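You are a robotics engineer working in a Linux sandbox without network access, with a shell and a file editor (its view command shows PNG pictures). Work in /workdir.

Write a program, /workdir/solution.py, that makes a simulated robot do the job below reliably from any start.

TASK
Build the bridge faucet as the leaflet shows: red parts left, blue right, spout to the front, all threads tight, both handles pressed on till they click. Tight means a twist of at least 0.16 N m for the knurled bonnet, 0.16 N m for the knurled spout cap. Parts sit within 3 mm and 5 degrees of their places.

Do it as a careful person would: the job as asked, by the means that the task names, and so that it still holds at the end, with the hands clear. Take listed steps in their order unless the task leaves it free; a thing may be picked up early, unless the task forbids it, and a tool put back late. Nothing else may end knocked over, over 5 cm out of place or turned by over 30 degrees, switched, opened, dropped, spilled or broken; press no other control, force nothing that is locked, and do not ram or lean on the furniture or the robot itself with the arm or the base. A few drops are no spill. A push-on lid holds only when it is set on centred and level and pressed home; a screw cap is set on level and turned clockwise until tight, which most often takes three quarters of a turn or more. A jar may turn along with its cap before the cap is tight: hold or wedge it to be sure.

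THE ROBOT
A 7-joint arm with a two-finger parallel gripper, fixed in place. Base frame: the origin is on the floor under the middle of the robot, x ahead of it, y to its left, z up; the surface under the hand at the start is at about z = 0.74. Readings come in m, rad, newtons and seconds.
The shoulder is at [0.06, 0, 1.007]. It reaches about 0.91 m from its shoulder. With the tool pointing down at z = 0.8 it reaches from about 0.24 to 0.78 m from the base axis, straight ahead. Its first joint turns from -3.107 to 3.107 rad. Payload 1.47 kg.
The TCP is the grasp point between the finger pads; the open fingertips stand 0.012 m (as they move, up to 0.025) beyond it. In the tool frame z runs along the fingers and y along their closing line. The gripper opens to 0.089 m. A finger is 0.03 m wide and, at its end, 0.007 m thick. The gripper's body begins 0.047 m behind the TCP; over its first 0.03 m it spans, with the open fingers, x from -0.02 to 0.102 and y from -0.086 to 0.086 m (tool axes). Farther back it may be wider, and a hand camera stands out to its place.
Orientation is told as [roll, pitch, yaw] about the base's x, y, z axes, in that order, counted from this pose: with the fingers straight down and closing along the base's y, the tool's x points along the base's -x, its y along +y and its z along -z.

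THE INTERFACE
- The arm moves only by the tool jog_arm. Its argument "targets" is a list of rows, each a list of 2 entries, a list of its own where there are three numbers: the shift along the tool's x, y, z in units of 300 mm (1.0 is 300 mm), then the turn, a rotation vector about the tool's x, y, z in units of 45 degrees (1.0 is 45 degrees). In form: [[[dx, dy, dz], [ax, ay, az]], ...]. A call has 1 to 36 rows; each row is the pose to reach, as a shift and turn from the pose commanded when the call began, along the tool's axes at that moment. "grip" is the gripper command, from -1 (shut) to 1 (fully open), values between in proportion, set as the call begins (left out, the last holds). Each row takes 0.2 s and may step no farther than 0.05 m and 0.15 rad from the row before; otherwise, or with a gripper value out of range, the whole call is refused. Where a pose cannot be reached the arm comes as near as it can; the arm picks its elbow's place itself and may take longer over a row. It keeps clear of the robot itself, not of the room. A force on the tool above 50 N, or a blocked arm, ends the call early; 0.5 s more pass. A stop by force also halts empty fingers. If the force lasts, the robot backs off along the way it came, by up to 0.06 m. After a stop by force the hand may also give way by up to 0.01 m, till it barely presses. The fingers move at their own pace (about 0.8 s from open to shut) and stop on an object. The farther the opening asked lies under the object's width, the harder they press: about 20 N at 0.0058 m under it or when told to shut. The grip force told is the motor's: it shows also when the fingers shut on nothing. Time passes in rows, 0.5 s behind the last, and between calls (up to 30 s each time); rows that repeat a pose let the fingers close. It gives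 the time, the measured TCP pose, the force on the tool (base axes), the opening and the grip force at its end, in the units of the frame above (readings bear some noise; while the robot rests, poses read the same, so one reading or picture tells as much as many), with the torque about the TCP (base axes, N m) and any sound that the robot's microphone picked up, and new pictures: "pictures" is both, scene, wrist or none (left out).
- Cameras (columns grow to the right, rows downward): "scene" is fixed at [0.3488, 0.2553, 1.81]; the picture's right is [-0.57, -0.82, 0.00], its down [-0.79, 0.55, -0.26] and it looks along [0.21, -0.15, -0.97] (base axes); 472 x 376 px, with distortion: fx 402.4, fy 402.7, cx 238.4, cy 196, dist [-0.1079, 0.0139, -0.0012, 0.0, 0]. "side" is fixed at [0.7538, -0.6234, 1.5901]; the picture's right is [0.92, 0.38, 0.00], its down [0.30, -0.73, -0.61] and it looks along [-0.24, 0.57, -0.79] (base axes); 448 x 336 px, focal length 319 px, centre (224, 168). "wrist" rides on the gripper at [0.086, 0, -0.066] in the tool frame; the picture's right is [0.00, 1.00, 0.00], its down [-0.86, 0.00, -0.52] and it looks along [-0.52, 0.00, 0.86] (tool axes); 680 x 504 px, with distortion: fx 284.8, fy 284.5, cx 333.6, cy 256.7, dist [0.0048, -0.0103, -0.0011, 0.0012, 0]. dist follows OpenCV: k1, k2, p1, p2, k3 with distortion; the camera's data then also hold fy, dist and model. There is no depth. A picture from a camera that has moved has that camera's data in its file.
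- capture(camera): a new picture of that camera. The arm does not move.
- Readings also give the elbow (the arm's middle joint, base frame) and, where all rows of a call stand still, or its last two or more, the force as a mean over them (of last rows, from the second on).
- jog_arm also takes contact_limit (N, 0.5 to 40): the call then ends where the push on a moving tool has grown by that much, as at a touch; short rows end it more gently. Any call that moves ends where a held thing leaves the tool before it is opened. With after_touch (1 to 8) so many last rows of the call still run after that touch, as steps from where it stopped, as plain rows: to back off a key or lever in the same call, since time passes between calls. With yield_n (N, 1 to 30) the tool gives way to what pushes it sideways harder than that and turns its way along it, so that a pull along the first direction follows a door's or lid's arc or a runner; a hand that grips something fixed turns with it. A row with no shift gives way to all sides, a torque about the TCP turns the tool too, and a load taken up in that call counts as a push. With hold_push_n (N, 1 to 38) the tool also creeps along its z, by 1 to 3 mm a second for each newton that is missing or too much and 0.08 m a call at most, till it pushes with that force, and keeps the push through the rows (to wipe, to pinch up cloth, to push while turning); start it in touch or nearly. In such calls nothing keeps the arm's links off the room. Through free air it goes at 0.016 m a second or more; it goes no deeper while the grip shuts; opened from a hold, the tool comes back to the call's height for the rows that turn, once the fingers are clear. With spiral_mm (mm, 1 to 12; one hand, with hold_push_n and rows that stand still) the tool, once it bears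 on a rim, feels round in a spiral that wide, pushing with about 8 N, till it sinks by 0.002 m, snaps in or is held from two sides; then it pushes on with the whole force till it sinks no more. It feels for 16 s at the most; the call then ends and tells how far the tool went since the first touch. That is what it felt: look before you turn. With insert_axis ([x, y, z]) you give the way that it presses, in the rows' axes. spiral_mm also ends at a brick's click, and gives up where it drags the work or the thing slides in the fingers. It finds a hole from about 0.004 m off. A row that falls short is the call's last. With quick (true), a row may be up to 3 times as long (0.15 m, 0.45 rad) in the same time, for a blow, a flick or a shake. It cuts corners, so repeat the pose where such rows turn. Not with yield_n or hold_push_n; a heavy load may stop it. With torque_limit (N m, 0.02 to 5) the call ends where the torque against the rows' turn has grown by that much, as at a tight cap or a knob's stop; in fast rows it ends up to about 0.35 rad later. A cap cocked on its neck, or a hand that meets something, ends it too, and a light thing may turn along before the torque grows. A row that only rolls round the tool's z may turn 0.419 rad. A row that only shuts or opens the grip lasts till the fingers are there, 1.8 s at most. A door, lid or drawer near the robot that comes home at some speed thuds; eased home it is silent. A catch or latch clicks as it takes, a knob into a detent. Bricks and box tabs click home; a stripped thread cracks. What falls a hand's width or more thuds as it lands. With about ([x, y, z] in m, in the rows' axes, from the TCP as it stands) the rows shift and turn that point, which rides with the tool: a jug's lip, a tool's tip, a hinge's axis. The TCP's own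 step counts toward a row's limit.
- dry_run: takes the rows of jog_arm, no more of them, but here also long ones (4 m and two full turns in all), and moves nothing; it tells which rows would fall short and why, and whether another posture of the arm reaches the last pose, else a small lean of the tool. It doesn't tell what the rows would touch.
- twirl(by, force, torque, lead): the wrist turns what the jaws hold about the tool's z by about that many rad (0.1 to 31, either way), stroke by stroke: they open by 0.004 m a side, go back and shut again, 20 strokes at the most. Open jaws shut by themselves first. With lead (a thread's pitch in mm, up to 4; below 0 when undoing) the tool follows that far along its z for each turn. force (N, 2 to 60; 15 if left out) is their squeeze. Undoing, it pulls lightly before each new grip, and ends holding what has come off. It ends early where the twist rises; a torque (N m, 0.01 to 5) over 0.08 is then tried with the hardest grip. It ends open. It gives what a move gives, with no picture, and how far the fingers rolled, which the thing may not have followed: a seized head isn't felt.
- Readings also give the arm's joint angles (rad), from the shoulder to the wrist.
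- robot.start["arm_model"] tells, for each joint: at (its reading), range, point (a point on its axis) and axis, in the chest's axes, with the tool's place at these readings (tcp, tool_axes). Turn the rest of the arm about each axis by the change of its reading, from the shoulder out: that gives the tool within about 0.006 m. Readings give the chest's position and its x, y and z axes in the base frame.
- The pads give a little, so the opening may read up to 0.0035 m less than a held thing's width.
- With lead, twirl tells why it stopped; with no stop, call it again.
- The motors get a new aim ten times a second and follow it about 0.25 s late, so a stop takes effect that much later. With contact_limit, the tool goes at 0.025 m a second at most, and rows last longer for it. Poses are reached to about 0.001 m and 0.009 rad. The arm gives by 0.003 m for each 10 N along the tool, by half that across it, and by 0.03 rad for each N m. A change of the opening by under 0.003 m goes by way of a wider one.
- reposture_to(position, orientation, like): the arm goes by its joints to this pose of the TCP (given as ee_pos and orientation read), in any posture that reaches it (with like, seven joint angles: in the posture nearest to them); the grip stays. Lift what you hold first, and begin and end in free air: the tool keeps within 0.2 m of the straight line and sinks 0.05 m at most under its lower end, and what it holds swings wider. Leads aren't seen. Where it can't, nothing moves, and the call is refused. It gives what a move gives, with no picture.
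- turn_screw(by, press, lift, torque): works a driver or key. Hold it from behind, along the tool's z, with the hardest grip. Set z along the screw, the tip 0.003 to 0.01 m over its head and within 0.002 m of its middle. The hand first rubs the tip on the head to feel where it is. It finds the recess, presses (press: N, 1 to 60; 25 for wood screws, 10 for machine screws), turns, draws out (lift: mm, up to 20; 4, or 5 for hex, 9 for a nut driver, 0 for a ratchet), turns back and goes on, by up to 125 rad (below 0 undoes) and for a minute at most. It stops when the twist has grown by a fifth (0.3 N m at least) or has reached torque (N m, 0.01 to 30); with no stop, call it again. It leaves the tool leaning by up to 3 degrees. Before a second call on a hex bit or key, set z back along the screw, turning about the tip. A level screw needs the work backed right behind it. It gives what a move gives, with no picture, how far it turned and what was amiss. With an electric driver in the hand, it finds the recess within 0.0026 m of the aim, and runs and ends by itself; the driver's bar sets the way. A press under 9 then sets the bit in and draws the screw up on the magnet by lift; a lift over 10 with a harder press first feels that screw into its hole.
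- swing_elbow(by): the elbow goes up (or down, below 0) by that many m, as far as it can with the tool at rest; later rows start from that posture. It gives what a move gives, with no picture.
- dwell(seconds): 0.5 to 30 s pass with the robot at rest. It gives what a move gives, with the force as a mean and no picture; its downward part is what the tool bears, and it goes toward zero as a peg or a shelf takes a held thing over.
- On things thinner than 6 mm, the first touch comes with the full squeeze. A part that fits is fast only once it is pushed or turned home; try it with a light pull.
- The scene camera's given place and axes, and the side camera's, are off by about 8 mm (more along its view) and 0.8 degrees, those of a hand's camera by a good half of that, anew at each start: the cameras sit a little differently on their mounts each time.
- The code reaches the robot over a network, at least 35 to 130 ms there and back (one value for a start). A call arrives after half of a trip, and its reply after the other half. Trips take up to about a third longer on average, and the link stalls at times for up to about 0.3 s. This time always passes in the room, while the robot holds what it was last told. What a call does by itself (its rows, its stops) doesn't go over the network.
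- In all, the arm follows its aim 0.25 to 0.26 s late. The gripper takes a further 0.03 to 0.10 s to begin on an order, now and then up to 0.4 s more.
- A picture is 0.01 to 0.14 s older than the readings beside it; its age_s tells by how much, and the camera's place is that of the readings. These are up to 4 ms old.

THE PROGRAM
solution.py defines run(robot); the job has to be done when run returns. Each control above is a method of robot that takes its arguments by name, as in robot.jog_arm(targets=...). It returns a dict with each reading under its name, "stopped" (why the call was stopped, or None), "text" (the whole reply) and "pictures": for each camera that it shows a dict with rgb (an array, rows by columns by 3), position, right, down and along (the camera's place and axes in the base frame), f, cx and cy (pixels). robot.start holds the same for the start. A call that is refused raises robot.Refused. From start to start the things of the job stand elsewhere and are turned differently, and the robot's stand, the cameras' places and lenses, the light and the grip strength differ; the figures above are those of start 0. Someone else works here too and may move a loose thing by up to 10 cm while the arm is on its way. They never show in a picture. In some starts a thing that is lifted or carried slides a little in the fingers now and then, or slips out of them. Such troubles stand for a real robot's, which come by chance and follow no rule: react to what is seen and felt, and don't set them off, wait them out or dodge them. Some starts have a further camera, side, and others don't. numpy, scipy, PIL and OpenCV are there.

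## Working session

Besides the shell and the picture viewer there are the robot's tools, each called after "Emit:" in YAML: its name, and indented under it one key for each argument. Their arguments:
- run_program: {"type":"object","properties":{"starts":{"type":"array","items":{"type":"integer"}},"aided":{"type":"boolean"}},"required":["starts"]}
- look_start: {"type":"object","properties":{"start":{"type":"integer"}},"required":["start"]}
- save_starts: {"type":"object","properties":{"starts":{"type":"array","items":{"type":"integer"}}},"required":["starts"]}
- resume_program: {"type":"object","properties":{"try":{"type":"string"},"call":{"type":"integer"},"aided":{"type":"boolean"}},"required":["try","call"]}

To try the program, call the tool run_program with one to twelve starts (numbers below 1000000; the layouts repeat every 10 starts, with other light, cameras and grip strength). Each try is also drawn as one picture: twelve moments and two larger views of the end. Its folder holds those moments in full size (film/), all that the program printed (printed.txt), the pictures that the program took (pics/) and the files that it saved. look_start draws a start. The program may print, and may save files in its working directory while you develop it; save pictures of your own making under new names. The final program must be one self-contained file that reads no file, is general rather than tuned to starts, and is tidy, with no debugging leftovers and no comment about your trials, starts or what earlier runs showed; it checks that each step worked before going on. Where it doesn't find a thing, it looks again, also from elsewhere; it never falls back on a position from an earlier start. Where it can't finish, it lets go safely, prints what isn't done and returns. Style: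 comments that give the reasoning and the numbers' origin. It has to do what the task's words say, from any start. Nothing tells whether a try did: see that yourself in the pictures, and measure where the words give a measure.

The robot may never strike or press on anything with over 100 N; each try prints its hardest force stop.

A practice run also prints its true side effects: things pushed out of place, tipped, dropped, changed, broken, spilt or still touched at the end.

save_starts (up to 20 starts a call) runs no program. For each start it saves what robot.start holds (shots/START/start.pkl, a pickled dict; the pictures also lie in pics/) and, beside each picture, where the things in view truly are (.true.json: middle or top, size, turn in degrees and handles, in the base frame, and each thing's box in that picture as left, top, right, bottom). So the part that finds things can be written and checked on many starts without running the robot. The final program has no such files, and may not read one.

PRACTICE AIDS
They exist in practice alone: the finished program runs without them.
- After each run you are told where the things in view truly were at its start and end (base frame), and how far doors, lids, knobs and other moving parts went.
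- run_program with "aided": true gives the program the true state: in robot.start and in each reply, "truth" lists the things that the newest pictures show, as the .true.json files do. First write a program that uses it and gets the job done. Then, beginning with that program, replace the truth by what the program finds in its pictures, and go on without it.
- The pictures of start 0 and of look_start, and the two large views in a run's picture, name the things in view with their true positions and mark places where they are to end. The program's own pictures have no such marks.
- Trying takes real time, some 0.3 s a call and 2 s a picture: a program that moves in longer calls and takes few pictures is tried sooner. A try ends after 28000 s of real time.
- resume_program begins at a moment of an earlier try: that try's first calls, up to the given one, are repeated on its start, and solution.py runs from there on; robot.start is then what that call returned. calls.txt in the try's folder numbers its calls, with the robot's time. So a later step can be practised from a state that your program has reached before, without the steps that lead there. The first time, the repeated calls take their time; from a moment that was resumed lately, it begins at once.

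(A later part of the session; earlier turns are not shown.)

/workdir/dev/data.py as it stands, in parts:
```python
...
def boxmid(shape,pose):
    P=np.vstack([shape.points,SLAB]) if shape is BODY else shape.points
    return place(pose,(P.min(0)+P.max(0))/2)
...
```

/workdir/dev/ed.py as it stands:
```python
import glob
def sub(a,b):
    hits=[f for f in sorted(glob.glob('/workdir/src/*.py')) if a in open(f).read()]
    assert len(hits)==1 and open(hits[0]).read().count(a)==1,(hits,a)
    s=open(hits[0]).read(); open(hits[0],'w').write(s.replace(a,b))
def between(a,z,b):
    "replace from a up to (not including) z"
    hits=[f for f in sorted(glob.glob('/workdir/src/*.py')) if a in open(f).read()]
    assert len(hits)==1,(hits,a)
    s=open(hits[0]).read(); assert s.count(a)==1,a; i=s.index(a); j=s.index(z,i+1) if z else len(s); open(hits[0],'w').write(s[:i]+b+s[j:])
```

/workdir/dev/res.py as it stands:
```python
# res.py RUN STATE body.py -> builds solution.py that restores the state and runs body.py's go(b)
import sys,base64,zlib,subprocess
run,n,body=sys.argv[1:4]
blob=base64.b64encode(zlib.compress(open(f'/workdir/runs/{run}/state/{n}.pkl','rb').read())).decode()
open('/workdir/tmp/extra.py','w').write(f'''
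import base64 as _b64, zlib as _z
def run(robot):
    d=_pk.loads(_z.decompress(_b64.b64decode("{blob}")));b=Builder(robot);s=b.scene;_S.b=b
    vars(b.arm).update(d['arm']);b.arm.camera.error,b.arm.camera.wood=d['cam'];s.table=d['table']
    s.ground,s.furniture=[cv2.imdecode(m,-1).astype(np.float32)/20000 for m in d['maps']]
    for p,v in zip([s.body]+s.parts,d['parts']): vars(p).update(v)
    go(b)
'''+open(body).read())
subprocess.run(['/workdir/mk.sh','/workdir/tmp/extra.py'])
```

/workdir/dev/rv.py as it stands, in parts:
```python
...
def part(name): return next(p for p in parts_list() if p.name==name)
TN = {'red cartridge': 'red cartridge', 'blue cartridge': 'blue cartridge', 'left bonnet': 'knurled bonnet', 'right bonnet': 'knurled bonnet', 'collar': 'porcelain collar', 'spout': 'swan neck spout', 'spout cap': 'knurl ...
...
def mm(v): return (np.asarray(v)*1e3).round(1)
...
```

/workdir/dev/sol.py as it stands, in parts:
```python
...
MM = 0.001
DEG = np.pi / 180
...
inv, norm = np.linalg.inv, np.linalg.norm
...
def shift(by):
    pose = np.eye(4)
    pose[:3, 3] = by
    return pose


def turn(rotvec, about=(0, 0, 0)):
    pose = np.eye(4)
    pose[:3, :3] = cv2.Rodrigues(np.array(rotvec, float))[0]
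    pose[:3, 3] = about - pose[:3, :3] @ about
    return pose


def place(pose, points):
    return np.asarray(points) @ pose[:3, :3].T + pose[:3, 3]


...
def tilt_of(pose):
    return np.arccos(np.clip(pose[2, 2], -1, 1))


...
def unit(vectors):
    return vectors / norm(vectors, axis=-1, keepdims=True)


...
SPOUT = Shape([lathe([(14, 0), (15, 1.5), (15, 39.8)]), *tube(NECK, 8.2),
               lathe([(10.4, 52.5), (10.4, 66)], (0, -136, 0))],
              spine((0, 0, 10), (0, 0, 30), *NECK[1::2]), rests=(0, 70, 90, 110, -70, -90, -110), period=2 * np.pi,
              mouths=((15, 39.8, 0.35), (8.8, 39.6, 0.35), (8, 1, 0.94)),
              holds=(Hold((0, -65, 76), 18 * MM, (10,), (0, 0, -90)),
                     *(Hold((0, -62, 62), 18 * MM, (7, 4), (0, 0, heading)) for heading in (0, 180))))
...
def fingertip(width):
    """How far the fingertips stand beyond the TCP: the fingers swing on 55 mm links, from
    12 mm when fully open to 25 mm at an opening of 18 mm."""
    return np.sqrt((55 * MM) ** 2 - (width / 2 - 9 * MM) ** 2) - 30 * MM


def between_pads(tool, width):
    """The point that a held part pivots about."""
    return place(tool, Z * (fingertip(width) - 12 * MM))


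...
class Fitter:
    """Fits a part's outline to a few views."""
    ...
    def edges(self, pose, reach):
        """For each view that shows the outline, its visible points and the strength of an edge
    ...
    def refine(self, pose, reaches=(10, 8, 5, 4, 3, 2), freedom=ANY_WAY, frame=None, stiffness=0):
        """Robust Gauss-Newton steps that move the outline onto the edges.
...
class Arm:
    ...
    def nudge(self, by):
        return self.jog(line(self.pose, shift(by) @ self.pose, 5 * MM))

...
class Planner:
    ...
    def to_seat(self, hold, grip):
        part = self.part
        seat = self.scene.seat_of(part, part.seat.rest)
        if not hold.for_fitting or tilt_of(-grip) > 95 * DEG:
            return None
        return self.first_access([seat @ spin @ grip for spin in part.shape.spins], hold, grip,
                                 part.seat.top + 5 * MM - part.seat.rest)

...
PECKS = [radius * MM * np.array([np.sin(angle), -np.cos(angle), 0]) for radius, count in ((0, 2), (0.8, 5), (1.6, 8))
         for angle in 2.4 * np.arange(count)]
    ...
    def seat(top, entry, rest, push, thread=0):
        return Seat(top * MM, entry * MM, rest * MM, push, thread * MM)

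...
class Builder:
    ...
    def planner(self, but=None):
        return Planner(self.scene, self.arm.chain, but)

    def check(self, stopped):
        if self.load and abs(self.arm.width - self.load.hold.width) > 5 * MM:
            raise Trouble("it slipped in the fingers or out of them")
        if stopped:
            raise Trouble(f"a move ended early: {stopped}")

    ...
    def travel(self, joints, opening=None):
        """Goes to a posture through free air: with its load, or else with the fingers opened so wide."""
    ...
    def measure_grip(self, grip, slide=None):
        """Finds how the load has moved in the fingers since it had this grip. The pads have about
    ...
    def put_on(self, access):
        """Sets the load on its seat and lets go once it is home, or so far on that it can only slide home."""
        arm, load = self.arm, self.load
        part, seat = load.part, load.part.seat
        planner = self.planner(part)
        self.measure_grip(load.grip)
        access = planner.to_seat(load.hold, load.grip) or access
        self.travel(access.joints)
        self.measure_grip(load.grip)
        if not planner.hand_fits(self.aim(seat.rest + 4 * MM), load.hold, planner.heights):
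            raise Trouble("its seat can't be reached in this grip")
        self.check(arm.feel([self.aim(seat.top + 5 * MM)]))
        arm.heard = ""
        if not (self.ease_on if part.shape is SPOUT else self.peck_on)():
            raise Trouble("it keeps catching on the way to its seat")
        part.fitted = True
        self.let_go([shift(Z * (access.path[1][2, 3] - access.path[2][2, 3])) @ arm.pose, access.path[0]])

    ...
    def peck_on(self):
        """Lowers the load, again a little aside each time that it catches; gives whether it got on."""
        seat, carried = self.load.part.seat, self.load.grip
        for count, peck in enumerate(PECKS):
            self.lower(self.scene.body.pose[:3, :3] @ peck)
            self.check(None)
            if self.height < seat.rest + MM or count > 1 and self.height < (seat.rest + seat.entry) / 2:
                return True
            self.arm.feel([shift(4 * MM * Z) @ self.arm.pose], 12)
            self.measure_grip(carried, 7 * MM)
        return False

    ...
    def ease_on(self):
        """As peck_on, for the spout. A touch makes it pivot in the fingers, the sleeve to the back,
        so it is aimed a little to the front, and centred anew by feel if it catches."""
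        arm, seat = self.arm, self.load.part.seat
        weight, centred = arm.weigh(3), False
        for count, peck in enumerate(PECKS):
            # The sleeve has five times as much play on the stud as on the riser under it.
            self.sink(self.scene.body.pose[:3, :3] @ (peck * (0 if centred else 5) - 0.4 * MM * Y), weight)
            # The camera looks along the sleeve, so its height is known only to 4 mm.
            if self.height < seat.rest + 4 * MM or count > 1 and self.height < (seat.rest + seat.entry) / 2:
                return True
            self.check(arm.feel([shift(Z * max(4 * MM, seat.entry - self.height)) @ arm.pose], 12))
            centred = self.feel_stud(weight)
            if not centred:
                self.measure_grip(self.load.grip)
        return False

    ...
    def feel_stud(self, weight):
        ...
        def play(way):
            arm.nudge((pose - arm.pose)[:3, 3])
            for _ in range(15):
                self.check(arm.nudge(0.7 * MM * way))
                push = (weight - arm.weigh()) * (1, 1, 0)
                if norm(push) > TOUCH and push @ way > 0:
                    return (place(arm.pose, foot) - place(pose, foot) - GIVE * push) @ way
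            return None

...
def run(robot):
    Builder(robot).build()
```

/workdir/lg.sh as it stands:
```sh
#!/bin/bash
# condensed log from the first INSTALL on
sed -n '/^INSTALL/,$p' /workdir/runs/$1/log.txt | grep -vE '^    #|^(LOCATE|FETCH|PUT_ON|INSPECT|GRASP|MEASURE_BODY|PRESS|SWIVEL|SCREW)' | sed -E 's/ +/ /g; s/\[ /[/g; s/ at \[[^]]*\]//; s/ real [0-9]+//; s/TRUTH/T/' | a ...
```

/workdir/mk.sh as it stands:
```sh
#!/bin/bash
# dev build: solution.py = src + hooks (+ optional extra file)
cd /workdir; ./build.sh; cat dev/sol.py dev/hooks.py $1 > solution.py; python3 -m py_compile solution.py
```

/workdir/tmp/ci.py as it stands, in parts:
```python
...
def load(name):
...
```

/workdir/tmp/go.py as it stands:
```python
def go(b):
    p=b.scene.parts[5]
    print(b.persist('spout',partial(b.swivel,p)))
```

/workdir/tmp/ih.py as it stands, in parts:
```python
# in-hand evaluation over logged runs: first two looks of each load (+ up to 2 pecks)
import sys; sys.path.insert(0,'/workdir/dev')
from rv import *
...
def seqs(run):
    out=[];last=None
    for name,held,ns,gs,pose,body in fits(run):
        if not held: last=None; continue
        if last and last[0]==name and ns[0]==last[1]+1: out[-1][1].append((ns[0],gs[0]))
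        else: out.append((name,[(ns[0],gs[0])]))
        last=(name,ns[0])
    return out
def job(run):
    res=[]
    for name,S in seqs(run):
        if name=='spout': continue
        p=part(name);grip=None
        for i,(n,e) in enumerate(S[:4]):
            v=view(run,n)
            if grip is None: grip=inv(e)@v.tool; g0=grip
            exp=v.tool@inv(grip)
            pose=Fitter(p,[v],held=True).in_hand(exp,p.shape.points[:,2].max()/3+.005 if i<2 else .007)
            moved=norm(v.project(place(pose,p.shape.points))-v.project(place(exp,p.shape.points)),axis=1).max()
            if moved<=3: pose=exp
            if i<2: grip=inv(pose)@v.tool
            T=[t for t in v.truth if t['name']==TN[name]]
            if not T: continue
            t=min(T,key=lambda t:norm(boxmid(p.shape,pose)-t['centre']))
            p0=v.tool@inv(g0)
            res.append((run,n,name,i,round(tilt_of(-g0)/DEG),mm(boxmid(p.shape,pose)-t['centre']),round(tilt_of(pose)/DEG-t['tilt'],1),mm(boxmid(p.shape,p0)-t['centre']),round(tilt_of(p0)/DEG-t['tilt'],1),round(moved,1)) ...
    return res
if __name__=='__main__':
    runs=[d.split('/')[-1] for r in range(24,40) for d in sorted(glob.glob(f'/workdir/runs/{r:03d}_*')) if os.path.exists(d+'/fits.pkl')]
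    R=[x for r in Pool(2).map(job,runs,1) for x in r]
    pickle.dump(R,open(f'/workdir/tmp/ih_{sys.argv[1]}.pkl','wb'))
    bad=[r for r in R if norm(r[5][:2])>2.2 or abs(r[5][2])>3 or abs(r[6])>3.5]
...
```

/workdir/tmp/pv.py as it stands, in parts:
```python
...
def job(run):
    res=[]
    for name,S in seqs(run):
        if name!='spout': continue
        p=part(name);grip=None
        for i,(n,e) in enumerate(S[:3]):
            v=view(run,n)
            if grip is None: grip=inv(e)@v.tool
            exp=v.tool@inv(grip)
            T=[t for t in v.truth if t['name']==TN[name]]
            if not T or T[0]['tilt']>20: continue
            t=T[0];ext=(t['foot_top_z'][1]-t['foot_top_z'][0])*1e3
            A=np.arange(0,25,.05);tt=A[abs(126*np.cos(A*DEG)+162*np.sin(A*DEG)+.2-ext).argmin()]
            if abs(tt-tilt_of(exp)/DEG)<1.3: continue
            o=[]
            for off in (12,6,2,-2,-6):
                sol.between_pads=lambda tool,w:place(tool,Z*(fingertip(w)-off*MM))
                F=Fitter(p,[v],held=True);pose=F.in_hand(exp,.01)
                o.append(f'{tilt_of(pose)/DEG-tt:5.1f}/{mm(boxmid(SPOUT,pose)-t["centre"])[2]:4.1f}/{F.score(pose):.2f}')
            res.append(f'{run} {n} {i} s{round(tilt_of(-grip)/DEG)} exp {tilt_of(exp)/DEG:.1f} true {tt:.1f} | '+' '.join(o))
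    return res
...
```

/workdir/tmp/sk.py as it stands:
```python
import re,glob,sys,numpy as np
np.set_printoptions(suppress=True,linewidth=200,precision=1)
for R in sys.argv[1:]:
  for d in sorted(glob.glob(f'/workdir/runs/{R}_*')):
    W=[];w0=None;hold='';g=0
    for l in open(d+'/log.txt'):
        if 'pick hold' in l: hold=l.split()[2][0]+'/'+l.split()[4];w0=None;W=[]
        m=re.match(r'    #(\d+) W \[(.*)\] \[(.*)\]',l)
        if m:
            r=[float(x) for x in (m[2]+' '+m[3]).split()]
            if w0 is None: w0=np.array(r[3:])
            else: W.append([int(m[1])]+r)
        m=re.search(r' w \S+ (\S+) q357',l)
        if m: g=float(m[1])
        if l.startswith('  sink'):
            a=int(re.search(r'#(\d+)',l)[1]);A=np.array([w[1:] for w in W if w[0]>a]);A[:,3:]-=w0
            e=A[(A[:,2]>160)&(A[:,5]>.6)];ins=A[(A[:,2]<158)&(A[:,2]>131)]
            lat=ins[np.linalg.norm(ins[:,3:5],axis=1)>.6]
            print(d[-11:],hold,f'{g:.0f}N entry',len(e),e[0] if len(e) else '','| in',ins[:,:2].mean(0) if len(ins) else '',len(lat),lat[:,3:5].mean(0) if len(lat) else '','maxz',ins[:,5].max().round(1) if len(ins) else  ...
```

```bash
cd /workdir && cat > tmp/pv2.py <<'E'
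import sys; sys.path.insert(0,'/workdir/dev'); sys.path.insert(0,'/workdir/tmp')
from ih import *
def inhand(F,expected,off,angles,fr,final):
    view=F.views[0];closing=view.tool[:3,1];across=unit(np.cross(closing,expected[:3,2]))
    pinch=shift(place(view.tool,Z*(fingertip(view.width)-off*MM)));pinch[:3,:3]=np.c_[across,closing,np.cross(across,closing)]
    fits=[]
    for drop,angle in itertools.product((0,-3,3,6,9),angles):
        guess=shift(-Z*drop*MM)@pinch@turn(Y*angle*DEG)@inv(pinch)@expected
        pose=F.refine(guess,(6,4,2,2),fr,pinch,10)
        match=sum(np.average(e.strength.max(1),weights=e.normals[:,1]**2+.1) for e in F.edges(pose,.5))
        fits.append((match*(1-min(.025*abs(drop),.2)-.01*abs(angle)),pose))
    pose=max(fits,key=lambda p:p[0])[1];out=[pose]
    for f,st in final:
        fr2=pinch.copy();fr2[:3,3]=place(pose,40*MM*Z);out.append(F.refine(pose,(4,3,2,2),f,fr2,st))
    return out
A1=(0,-4,4,-8,8,-13,13);A2=(0,-2,2,-4,4,-6,6,-8,8,-11,11);F1=(.2,.1,.7,0,.4,.3);F2=(.05,.1,.7,0,.6,.3)
FIN=[((.5,.1,.5,0,1,.3),3)]
VAR=[(12,A1,F1),(6,A1,F1),(6,A1,F2),(6,A2,F1),(3,A1,F2)]
def job(run):
    res=[]
    for name,S in seqs(run):
        if name!='spout': continue
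        p=part(name);grip=None
        for i,(n,e) in enumerate(S[:3]):
            v=view(run,n)
            if grip is None: grip=inv(e)@v.tool
            exp=v.tool@inv(grip)
            T=[t for t in v.truth if t['name']==TN[name]]
            if not T or T[0]['tilt']>20 or (run[:3]<'020' and i==2): continue
            t=T[0];ext=(t['foot_top_z'][1]-t['foot_top_z'][0])*1e3
            F=Fitter(p,[v],held=True)
            P=[exp]+[q for var in VAR for q in inhand(F,exp,*var,FIN)]
            res.append((run,n,i,round(tilt_of(-grip)/DEG),[((abs(q[2,:3])@(32,162,126)-ext)/2.8,*mm(boxmid(SPOUT,q)-t['centre']),q[2,1]/DEG) for q in P]))
    return res
if __name__=='__main__':
    runs=[d.split('/')[-1] for r in (17,18,19,24,25,26,27,28,29,30) for d in sorted(glob.glob(f'/workdir/runs/{r:03d}_*')) if os.path.exists(d+'/fits.pkl')]
    R=[x for r in Pool(2).map(job,runs,1) for x in r];pickle.dump(R,open('/workdir/tmp/pv2.pkl','wb'))
E
time python3 tmp/pv2.py; cat > tmp/pv3.py <<'E'
import pickle,numpy as np
np.set_printoptions(suppress=True,linewidth=200,precision=2)
R=[r for r in pickle.load(open('/workdir/tmp/pv2.pkl','rb')) if r[1]!=115]
for lab,Q in (('top0',[r for r in R if r[3]<25 and r[2]==0]),('top1+',[r for r in R if r[3]<25 and r[2]>0]),('side',[r for r in R if r[3]>=25])):
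    E=np.array([r[4] for r in Q])[...,0];print(lab,len(Q));print(' mean',E.mean(0));print(' rms ',np.sqrt((E**2).mean(0)));print(' >1.5',(abs(E)>1.5).sum(0))
for r in R:
    E=np.array(r[4])[:,0]
    if r[3]<25 and abs(E[0])>1.3: print(*r[:4],E.round(1))
E
python3 tmp/pv3.py
```

```text
top0 68
 mean [-0.52  0.31 -0.77  0.59 -0.29  0.7  -0.63  0.64 -0.2   0.92 -0.37]
 rms  [1.13 1.22 2.   1.61 2.35 1.35 2.12 1.71 2.4  1.71 2.34]
 >1.5 [ 3 11 35 14 33 15 35 18 35 16 41]
top1+ 63
 mean [-0.64 -0.4   0.09 -0.12  0.34 -0.07  0.24 -0.02  0.27 -0.01  0.26]
 rms  [1.63 0.96 0.9  1.22 1.32 0.94 1.02 0.91 0.95 0.88 0.99]
 >1.5 [7 8 3 7 6 6 5 6 5 4 4]
side 14
 mean [-0.55 -0.68 -0.61 -0.68 -0.61 -0.63 -0.59 -0.6  -0.59 -0.65 -0.59]
 rms  [0.82 1.04 0.97 1.05 0.97 1.01 0.96 0.96 0.94 1.02 0.97]
 >1.5 [0 2 1 2 2 2 2 1 1 2 2]
019_start20 87 1 0 [-6.6 -2.3 -1.3  0.5  0.1 -1.3 -0.9 -0.8 -0.8 -1.1 -0.8]
019_start25 79 0 0 [-1.5 -0.4 -2.5  1.9 -2.   1.7 -2.1  1.2 -2.2  2.  -2. ]
019_start29 74 0 0 [-1.6 -0.7 -1.2  5.1  4.6  0.5  0.9  4.1  4.3  5.   4.6]
024_start28 75 1 0 [-2.1 -1.6 -1.3 -1.6 -1.2 -1.2 -1.2 -1.6 -1.2 -1.1 -1.2]
025_start45 81 1 0 [-1.7 -0.4 -0.5 -0.1 -0.2  0.1 -0.2 -0.1 -0.2  0.4 -0. ]
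025_start47 87 0 0 [-7.4 -2.5 -1.4  0.4 -0.1  0.6 -0.1 -0.9  1.1  0.9  0.2]
025_start47 88 1 0 [ 1.8 -0.3 -1.5  3.7  3.9  3.3  1.8  2.4  1.3  0.4 -1.5]
026_start54 84 1 0 [-4.3 -0.7 -0.2 -0.4  0.1  0.2  1.2  0.9  1.2  0.4  1.1]
027_start68 113 0 0 [-1.8 -0.6 -1.5 -0.6 -1.5 -0.2 -1.4  0.2 -1.4 -0.1 -1.9]
028_start78 76 2 0 [-5.6 -2.8 -1.1 -2.7 -1.  -1.8 -1.1 -1.2  1.   0.5  1.2]
029_start78 15 2 10 [-7.1 -3.  -0.5  0.3  0.4  0.3  0.4  0.3  0.4  0.4  0.3]
real	3m18.698s
user	6m24.877s
sys	0m0.769s
```

```bash
cd /workdir && cat > tmp/e.py <<'E'
import sys; sys.path.insert(0,'/workdir/dev')
from ed import *
sub('''    """The point that a held part pivots about."""
    return place(tool, Z * (fingertip(width) - 12 * MM))''','''    """The point that a held part pivots about: the pads press hardest near their ends."""
    return place(tool, Z * (fingertip(width) - 6 * MM))''')
sub('''        planner = self.planner(part)
        self.measure_grip(load.grip)
        access = planner.to_seat(load.hold, load.grip) or access
        self.travel(access.joints)
        self.measure_grip(load.grip)
''','''        planner, taken = self.planner(part), load.grip
        self.measure_grip(taken)
        access = planner.to_seat(load.hold, load.grip) or access
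        self.travel(access.joints)
        self.measure_grip(taken)
''')
sub('"""Sets the load on its seat and lets go once it is home, or so far on that it can only slide home."""','"""Sets the load on its seat and lets go once it is home, or so far on that it can\'t fall off."""')
sub('''        for count, peck in enumerate(PECKS):
            # The sleeve has five times''','''        for peck in PECKS:
            # The sleeve has five times''')
sub('''            # The camera looks along the sleeve, so its height is known only to 4 mm.
            if self.height < seat.rest + 4 * MM or count > 1 and self.height < (seat.rest + seat.entry) / 2:
''','''            if self.height < seat.entry - 15 * MM:      # if it has jammed down here, a new grip does best
''')
sub('''            for _ in range(15):
                self.check(arm.nudge(0.7 * MM * way))''','''            for _ in range(20):         # the play is 9 mm from side to side
                self.check(arm.nudge(0.7 * MM * way))''')
E
python3 tmp/e.py; ./mk.sh; sed -i 's/if i<2: grip=inv(pose)@v.tool/if i==1: grip=inv(pose)@v.tool/' tmp/ih.py; python3 tmp/ih.py new | grep -v "180\|178\|179" | awk '$5<2 || $4<2 || NR==1'; python3 dev/res.py 028_start78 381 tmp/go.py
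```

```text
819 36
025_start34 25 blue cartridge 1 0 [0.4 0.7 3.3] 0.3 [0.4 0.7 0.4] 0.2 7.6
025_start36 65 left bonnet 0 60 [ 0.5  1.  -0.7] -4.0 [ 0.5  1.  -0.7] -4.0 0.5
025_start36 66 left bonnet 1 60 [ 0.6  0.6 -0.6] -4.0 [ 0.6  0.6 -0.6] -4.0 0.3
025_start38 84 spout cap 1 90 [-2.   0.8  0.6] -8.9 [-2.   0.8  0.6] -8.9 0.5
025_start45 16 red cartridge 1 0 [-2.2 -0.3 -3.2] -0.2 [-2.3 -0.3  9.8] -0.5 32.9
025_start45 111 red handle 1 0 [ 2.6 -0.2  2.9] -0.0 [ 2.6 -0.2  2.9] -0.0 1.5
026_start51 134 red handle 0 0 [-1.5 -2.5 -0.9] -1.0 [-1.5 -2.5 -0.9] -1.0 1.4
026_start52 49 right bonnet 0 10 [ 0.  -1.3 -1.4] 5.8 [-0.6 -1.4 -0.8] 0.2 6.0
027_start62 47 blue cartridge 0 40 [  1.4  -7.3 -18.2] 0.6 [ 1.6 -7.5 -0.2] 0.8 14.7
027_start62 48 blue cartridge 1 40 [-0.1  0.9 -3.2] 1.9 [-1.3 -1.5 -8.3] 1.0 20.3
027_start62 122 right bonnet 0 10 [-0.1  0.2 -0.3] 5.9 [-0.6  0.   0.3] 0.0 6.1
027_start63 47 blue cartridge 1 90 [ 2.1 -1.1 -0.8] -0.6 [ 2.1 -1.1 -0.8] -0.6 0.5
027_start66 88 collar 2 0 [-0.5  0.6 -2.3] -10.9 [-0.6  0.7 -0.4] -10.9 2.0
027_start68 37 blue cartridge 1 90 [-1.5 -2.   0.3] -0.7 [-1.5 -2.   0.3] -0.7 1.7
027_start68 86 right bonnet 0 50 [-1.2 -0.7 -4.5] -1.6 [-0.3 -1.3 -1.5] -1.9 3.2
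028_start70 103 red handle 1 0 [2.4 3.1 2.3] -0.8 [2.4 3.1 2.3] -0.8 2.2
028_start72 49 right bonnet 0 10 [1.5 0.9 0.1] 5.7 [0.8 0.7 0.4] 0.4 6.9
028_start72 50 right bonnet 1 10 [ 1.   0.5 -1. ] -5.6 [ 1.7  0.4 -0.4] 0.3 6.0
```

Emit:
resume_program:
  try: "028_start78"
  call: 381
  aided: true

```text
start 78: the program ran to its end; ended at 1841 s after 838 calls; force stops 0; side effects: none; picture: runs/030_start78/film.png
truly, at the start (base frame, m): faucet body on its granite slab middle [0.482, 0.045, 0.829], turned -8.0 degrees; red cartridge middle [0.681, -0.263, 0.791], turned -89.0 degrees; blue cartridge middle [0.717, 0.267, 0.791], turned -86.0 degrees; porcelain collar middle [0.817, 0.311, 0.747], turned -52.0 degrees; swan neck spout middle [0.497, -0.32, 0.815], turned 1.0 degrees; knurled bonnet middle [0.457, 0.313, 0.771], turned 34.0 degrees; hot handle middle [0.709, 0.331, 0.769], turned -133.0 degrees; knurled bonnet middle [0.538, -0.081, 0.757], turned -96.0 degrees; cold handle middle [0.604, -0.38, 0.769], turned -89.0 degrees; knurled spout cap middle [0.496, 0.474, 0.752], turned 74.0 degrees
truly, at the end (base frame, m): faucet body on its granite slab middle [0.482, 0.045, 0.829], turned -8.0 degrees; red cartridge middle [0.386, 0.081, 0.874], turned -59.0 degrees; blue cartridge middle [0.584, 0.054, 0.874], turned -101.0 degrees; porcelain collar middle [0.484, 0.068, 0.859], turned -22.0 degrees; swan neck spout middle [0.476, 0.001, 0.928], turned -8.0 degrees; knurled bonnet middle [0.584, 0.053, 0.864], turned 15.0 degrees; hot handle middle [0.709, 0.331, 0.769], turned -133.0 degrees; knurled bonnet middle [0.386, 0.081, 0.864], turned -70.0 degrees; cold handle middle [0.604, -0.38, 0.769], turned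 -89.0 degrees; knurled spout cap middle [0.496, 0.474, 0.752], turned 74.0 degrees
True
```

```bash
cd /workdir && ls && wc -l src/*.py && ./lg.sh 030_start78 | head -120; python3 tmp/sk.py 030
```

```text
__pycache__
al.sh
build.sh
cl.sh
dev
lg.sh
mk.sh
pics
pk.sh
runs
shots
sm.sh
solution.py
src
start0
tmp
tr.sh
w.sh
  281 src/1_geometry.py
  336 src/2_vision.py
  218 src/3_scene.py
  181 src/4_arm.py
  261 src/5_planner.py
  519 src/6_task.py
 1796 total
INSTALL #0 spout
 loose spout v[1, 2, 3] 1.11 tilt 2.2 T d[-0.7 0.3 -1.1] tilt 2 dyaw 0.3
 pick hold 0/16 slant 0 grip [-0. -65. 91.] tooltilt 2 then None
1; held v5 0.00 tilt 2.4 T d[-1.1 0.5 -0.9] tilt 2 dyaw 0.4 moved [0.3 -0.1 -0.3] 0.2
 held v6 0.00 tilt 0.3 T d[-1.3 -0.3 -1.1] tilt 0 dyaw 0.0 moved [-0.2 -0. 0.2] -0.2 seat [-0.2 -0.6 203.1] spin 0.1
 sink #21-59 aside [-0. -0.4] foot [0.3 -1.1 164.6] push [0.3 -1.6 1.8]
 feel_stud 96 True h 167.9 moved [0.1 6.4 6.3] [5.3 0. 0. ]
 sink #156-226 aside [-0. -0.4] foot [0.5 -2.2 137.3] push [-0.1 -0.5 3. ]
 fixed spout v[7, 8, 9] 1.00 tilt 2.7 T d[-1.1 -0. -1.7] tilt 3 dyaw 0.5 seat [0.1 0.4 139.6] spin 0.6
 pick hold 0/16 slant 0 grip [-0. -65. 91.] tooltilt 3 then None
4; held v10 0.00 tilt 2.7 T d[-0.9 -0.3 -0.8] tilt 3 dyaw -0.1 moved [0.2 -0.1 -0.1] 0.1 seat [-1.4 0. 216.5] spin 1.0
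 held v11 0.00 tilt 0.5 T d[-1.4 0.2 -1.2] tilt 1 dyaw -0.3 moved [0.1 -0. 0. ] 0.1 seat [1. 1.5 205.5] spin -0.2
 sink #251-287 aside [-0. -0.4] foot [0.4 -1.7 164.4] push [0.3 -1.9 1.9]
 feel_stud 41 False h 167.8 moved [0. 0. -0.] [0. 0. 0.]
 held v12 0.00 tilt 7.7 T d[-1.6 1. -1.1] tilt 8 dyaw 0.2 moved [9.2 -0.1 -9.6] 7.9 seat [1.2 -5.7 177.4] spin 0.3
 sink #330-358 aside [-0. -0.4] foot [0.3 -2.7 163.5] push [0.1 -2.1 2.2]
 feel_stud 41 False h 167.4 moved [0. 0. 0.] [0. -0. 0.]
 held v13 0.00 tilt 4.0 T d[-0.7 -0.1 -0.7] tilt 9 dyaw -0.1 moved [4.4 0.1 -5.8] 4.2 seat [-0.3 -10.6 172.2] spin 0.0
 sink #401-447 aside [-0. -4.4] foot [0.5 -6.4 148.6] push [0.2 -2.4 3. ]
 fixed spout v[14, 15, 16] 0.99 tilt 7.4 T d[-1.1 0.6 -1. ] tilt 8 dyaw 0.1 seat [0.1 0.5 155.1] spin 0.2
 pick hold 0/16 slant 0 grip [-0. -65. 91.] tooltilt 7 then None
1; held v17 0.00 tilt 7.6 T d[-1.4 0.7 -1. ] tilt 8 dyaw 0.4 moved [0.4 0.7 -0.3] 0.3 seat [1.8 -0.1 230.3] spin -0.6
 held v18 0.00 tilt 0.2 T d[-1.1 0.4 -1.6] tilt 1 dyaw 0.4 moved [0.5 0.6 -0.3] 0.4 seat [-0.4 0.2 203.7] spin 0.5
 sink #468-542 aside [-0. -0.4] foot [0.2 -2.8 142.5] push [-1.4 -2.2 2.8]
 fixed spout v[19, 20, 21] 1.00 tilt 2.9 T d[-0.8 -0.3 -1.6] tilt 3 dyaw 0.4 seat [-0.1 0.5 140. ] spin 1.5
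 pick hold 0/16 slant 0 grip [-0. -65. 91.] tooltilt 3 then None
1; held v22 0.00 tilt 2.7 T d[-0.9 0.5 -1.8] tilt 3 dyaw 0.5 moved [-0.2 -0.4 0.2] -0.2 seat [-1. -0.1 216.5] spin 1.6
 held v23 0.00 tilt 0.6 T d[-0.7 0.4 -2.1] tilt 1 dyaw -0.1 moved [0.3 -0.2 -0.1] 0.2 seat [0.3 1.6 204.7] spin 0.0
 sink #564-600 aside [-0. -0.4] foot [0.1 -3.4 162.4] push [-0.2 -2.1 1.5]
 feel_stud 41 False h 166.1 moved [-0. 0. 0.] [-0. -0. 0.]
 held v24 0.00 tilt 7.6 T d[-1.2 0.3 -0.9] tilt 8 dyaw -0.0 moved [9.3 -0.2 -9.6] 7.8 seat [-0. -6.8 176.5] spin 0.0
 sink #643-701 aside [-0. -0.4] foot [-0.3 -2.7 145.5] push [0.1 -1.5 0.7]
 fixed spout v[25, 26, 27] 0.99 tilt 3.2 T d[-1.2 -0.5 -1.5] tilt 3 dyaw -0.2 seat [-0.3 0.3 143.4] spin -0.1
 pick hold 0/16 slant 0 grip [-0. -65. 91.] tooltilt 3 then None
2; held v28 0.00 tilt 3.1 T d[-1.2 0. -0.7] tilt 3 dyaw -0.1 moved [-0.3 0.1 0.2] -0.2 seat [0.5 0.9 222.1] spin -0.0
 held v29 0.00 tilt 0.3 T d[-1.2 -0.4 -1.4] tilt 0 dyaw -0.4 moved [0.2 0.5 -0.1] 0.2 seat [-0.5 -0.6 204.1] spin -0.3
 sink #724-828 aside [-0. -0.4] foot [0.3 -2. 125.1] push [0.4 0.5 2.9]
 fixed spout v[30, 31, 32] 0.95 tilt 2.0 T d[-1.1 -0.4 -2. ] tilt 2 dyaw 0.2 seat [0.2 0.4 127.5] spin 0.2
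030_start78 0/0 21N entry 4 [  0.2  -0.8 165.4   0.3  -0.8   0.9] | in  0  maxz  end 164.6
030_start78 0/0 21N entry 1 [  0.3  -0.7 165.    0.2  -1.6   1.7] | in [ 0.4 -1.7] 1 [ 0.7 -1. ] maxz 3.3 end 137.3
030_start78 0/0 21N entry 4 [  0.3  -1.  165.1   0.5  -0.9   1.3] | in  0  maxz  end 164.4
030_start78 0/0 21N entry 3 [  0.5  -0.7 165.1   0.3  -1.5   2.2] | in  0  maxz  end 163.5
030_start78 0/0 21N entry 2 [  0.5  -5.1 161.2   0.4  -1.6   1.4] | in [ 0.6 -5.8] 2 [ 0.  -1.5] maxz 2.9 end 148.6
030_start78 0/0 21N entry 2 [ -0.   -1.5 164.4   0.1  -1.2   1.7] | in [ 0.1 -2.5] 2 [-1.1 -0.8] maxz 2.8 end 142.5
030_start78 0/0 20N entry 3 [  0.3  -0.7 164.8   0.8  -2.4   2.3] | in  0  maxz  end 162.4
030_start78 0/0 21N entry 3 [  0.2  -1.4 164.   -0.2  -2.6   2.9] | in [ 0.  -2.5] 1 [ 0.1 -1.5] maxz 0.7 end 145.5
030_start78 0/0 21N entry 0  | in [ 0.  -0.6] 2 [ 0.  -0.8] maxz 0.3 end 125.1
```

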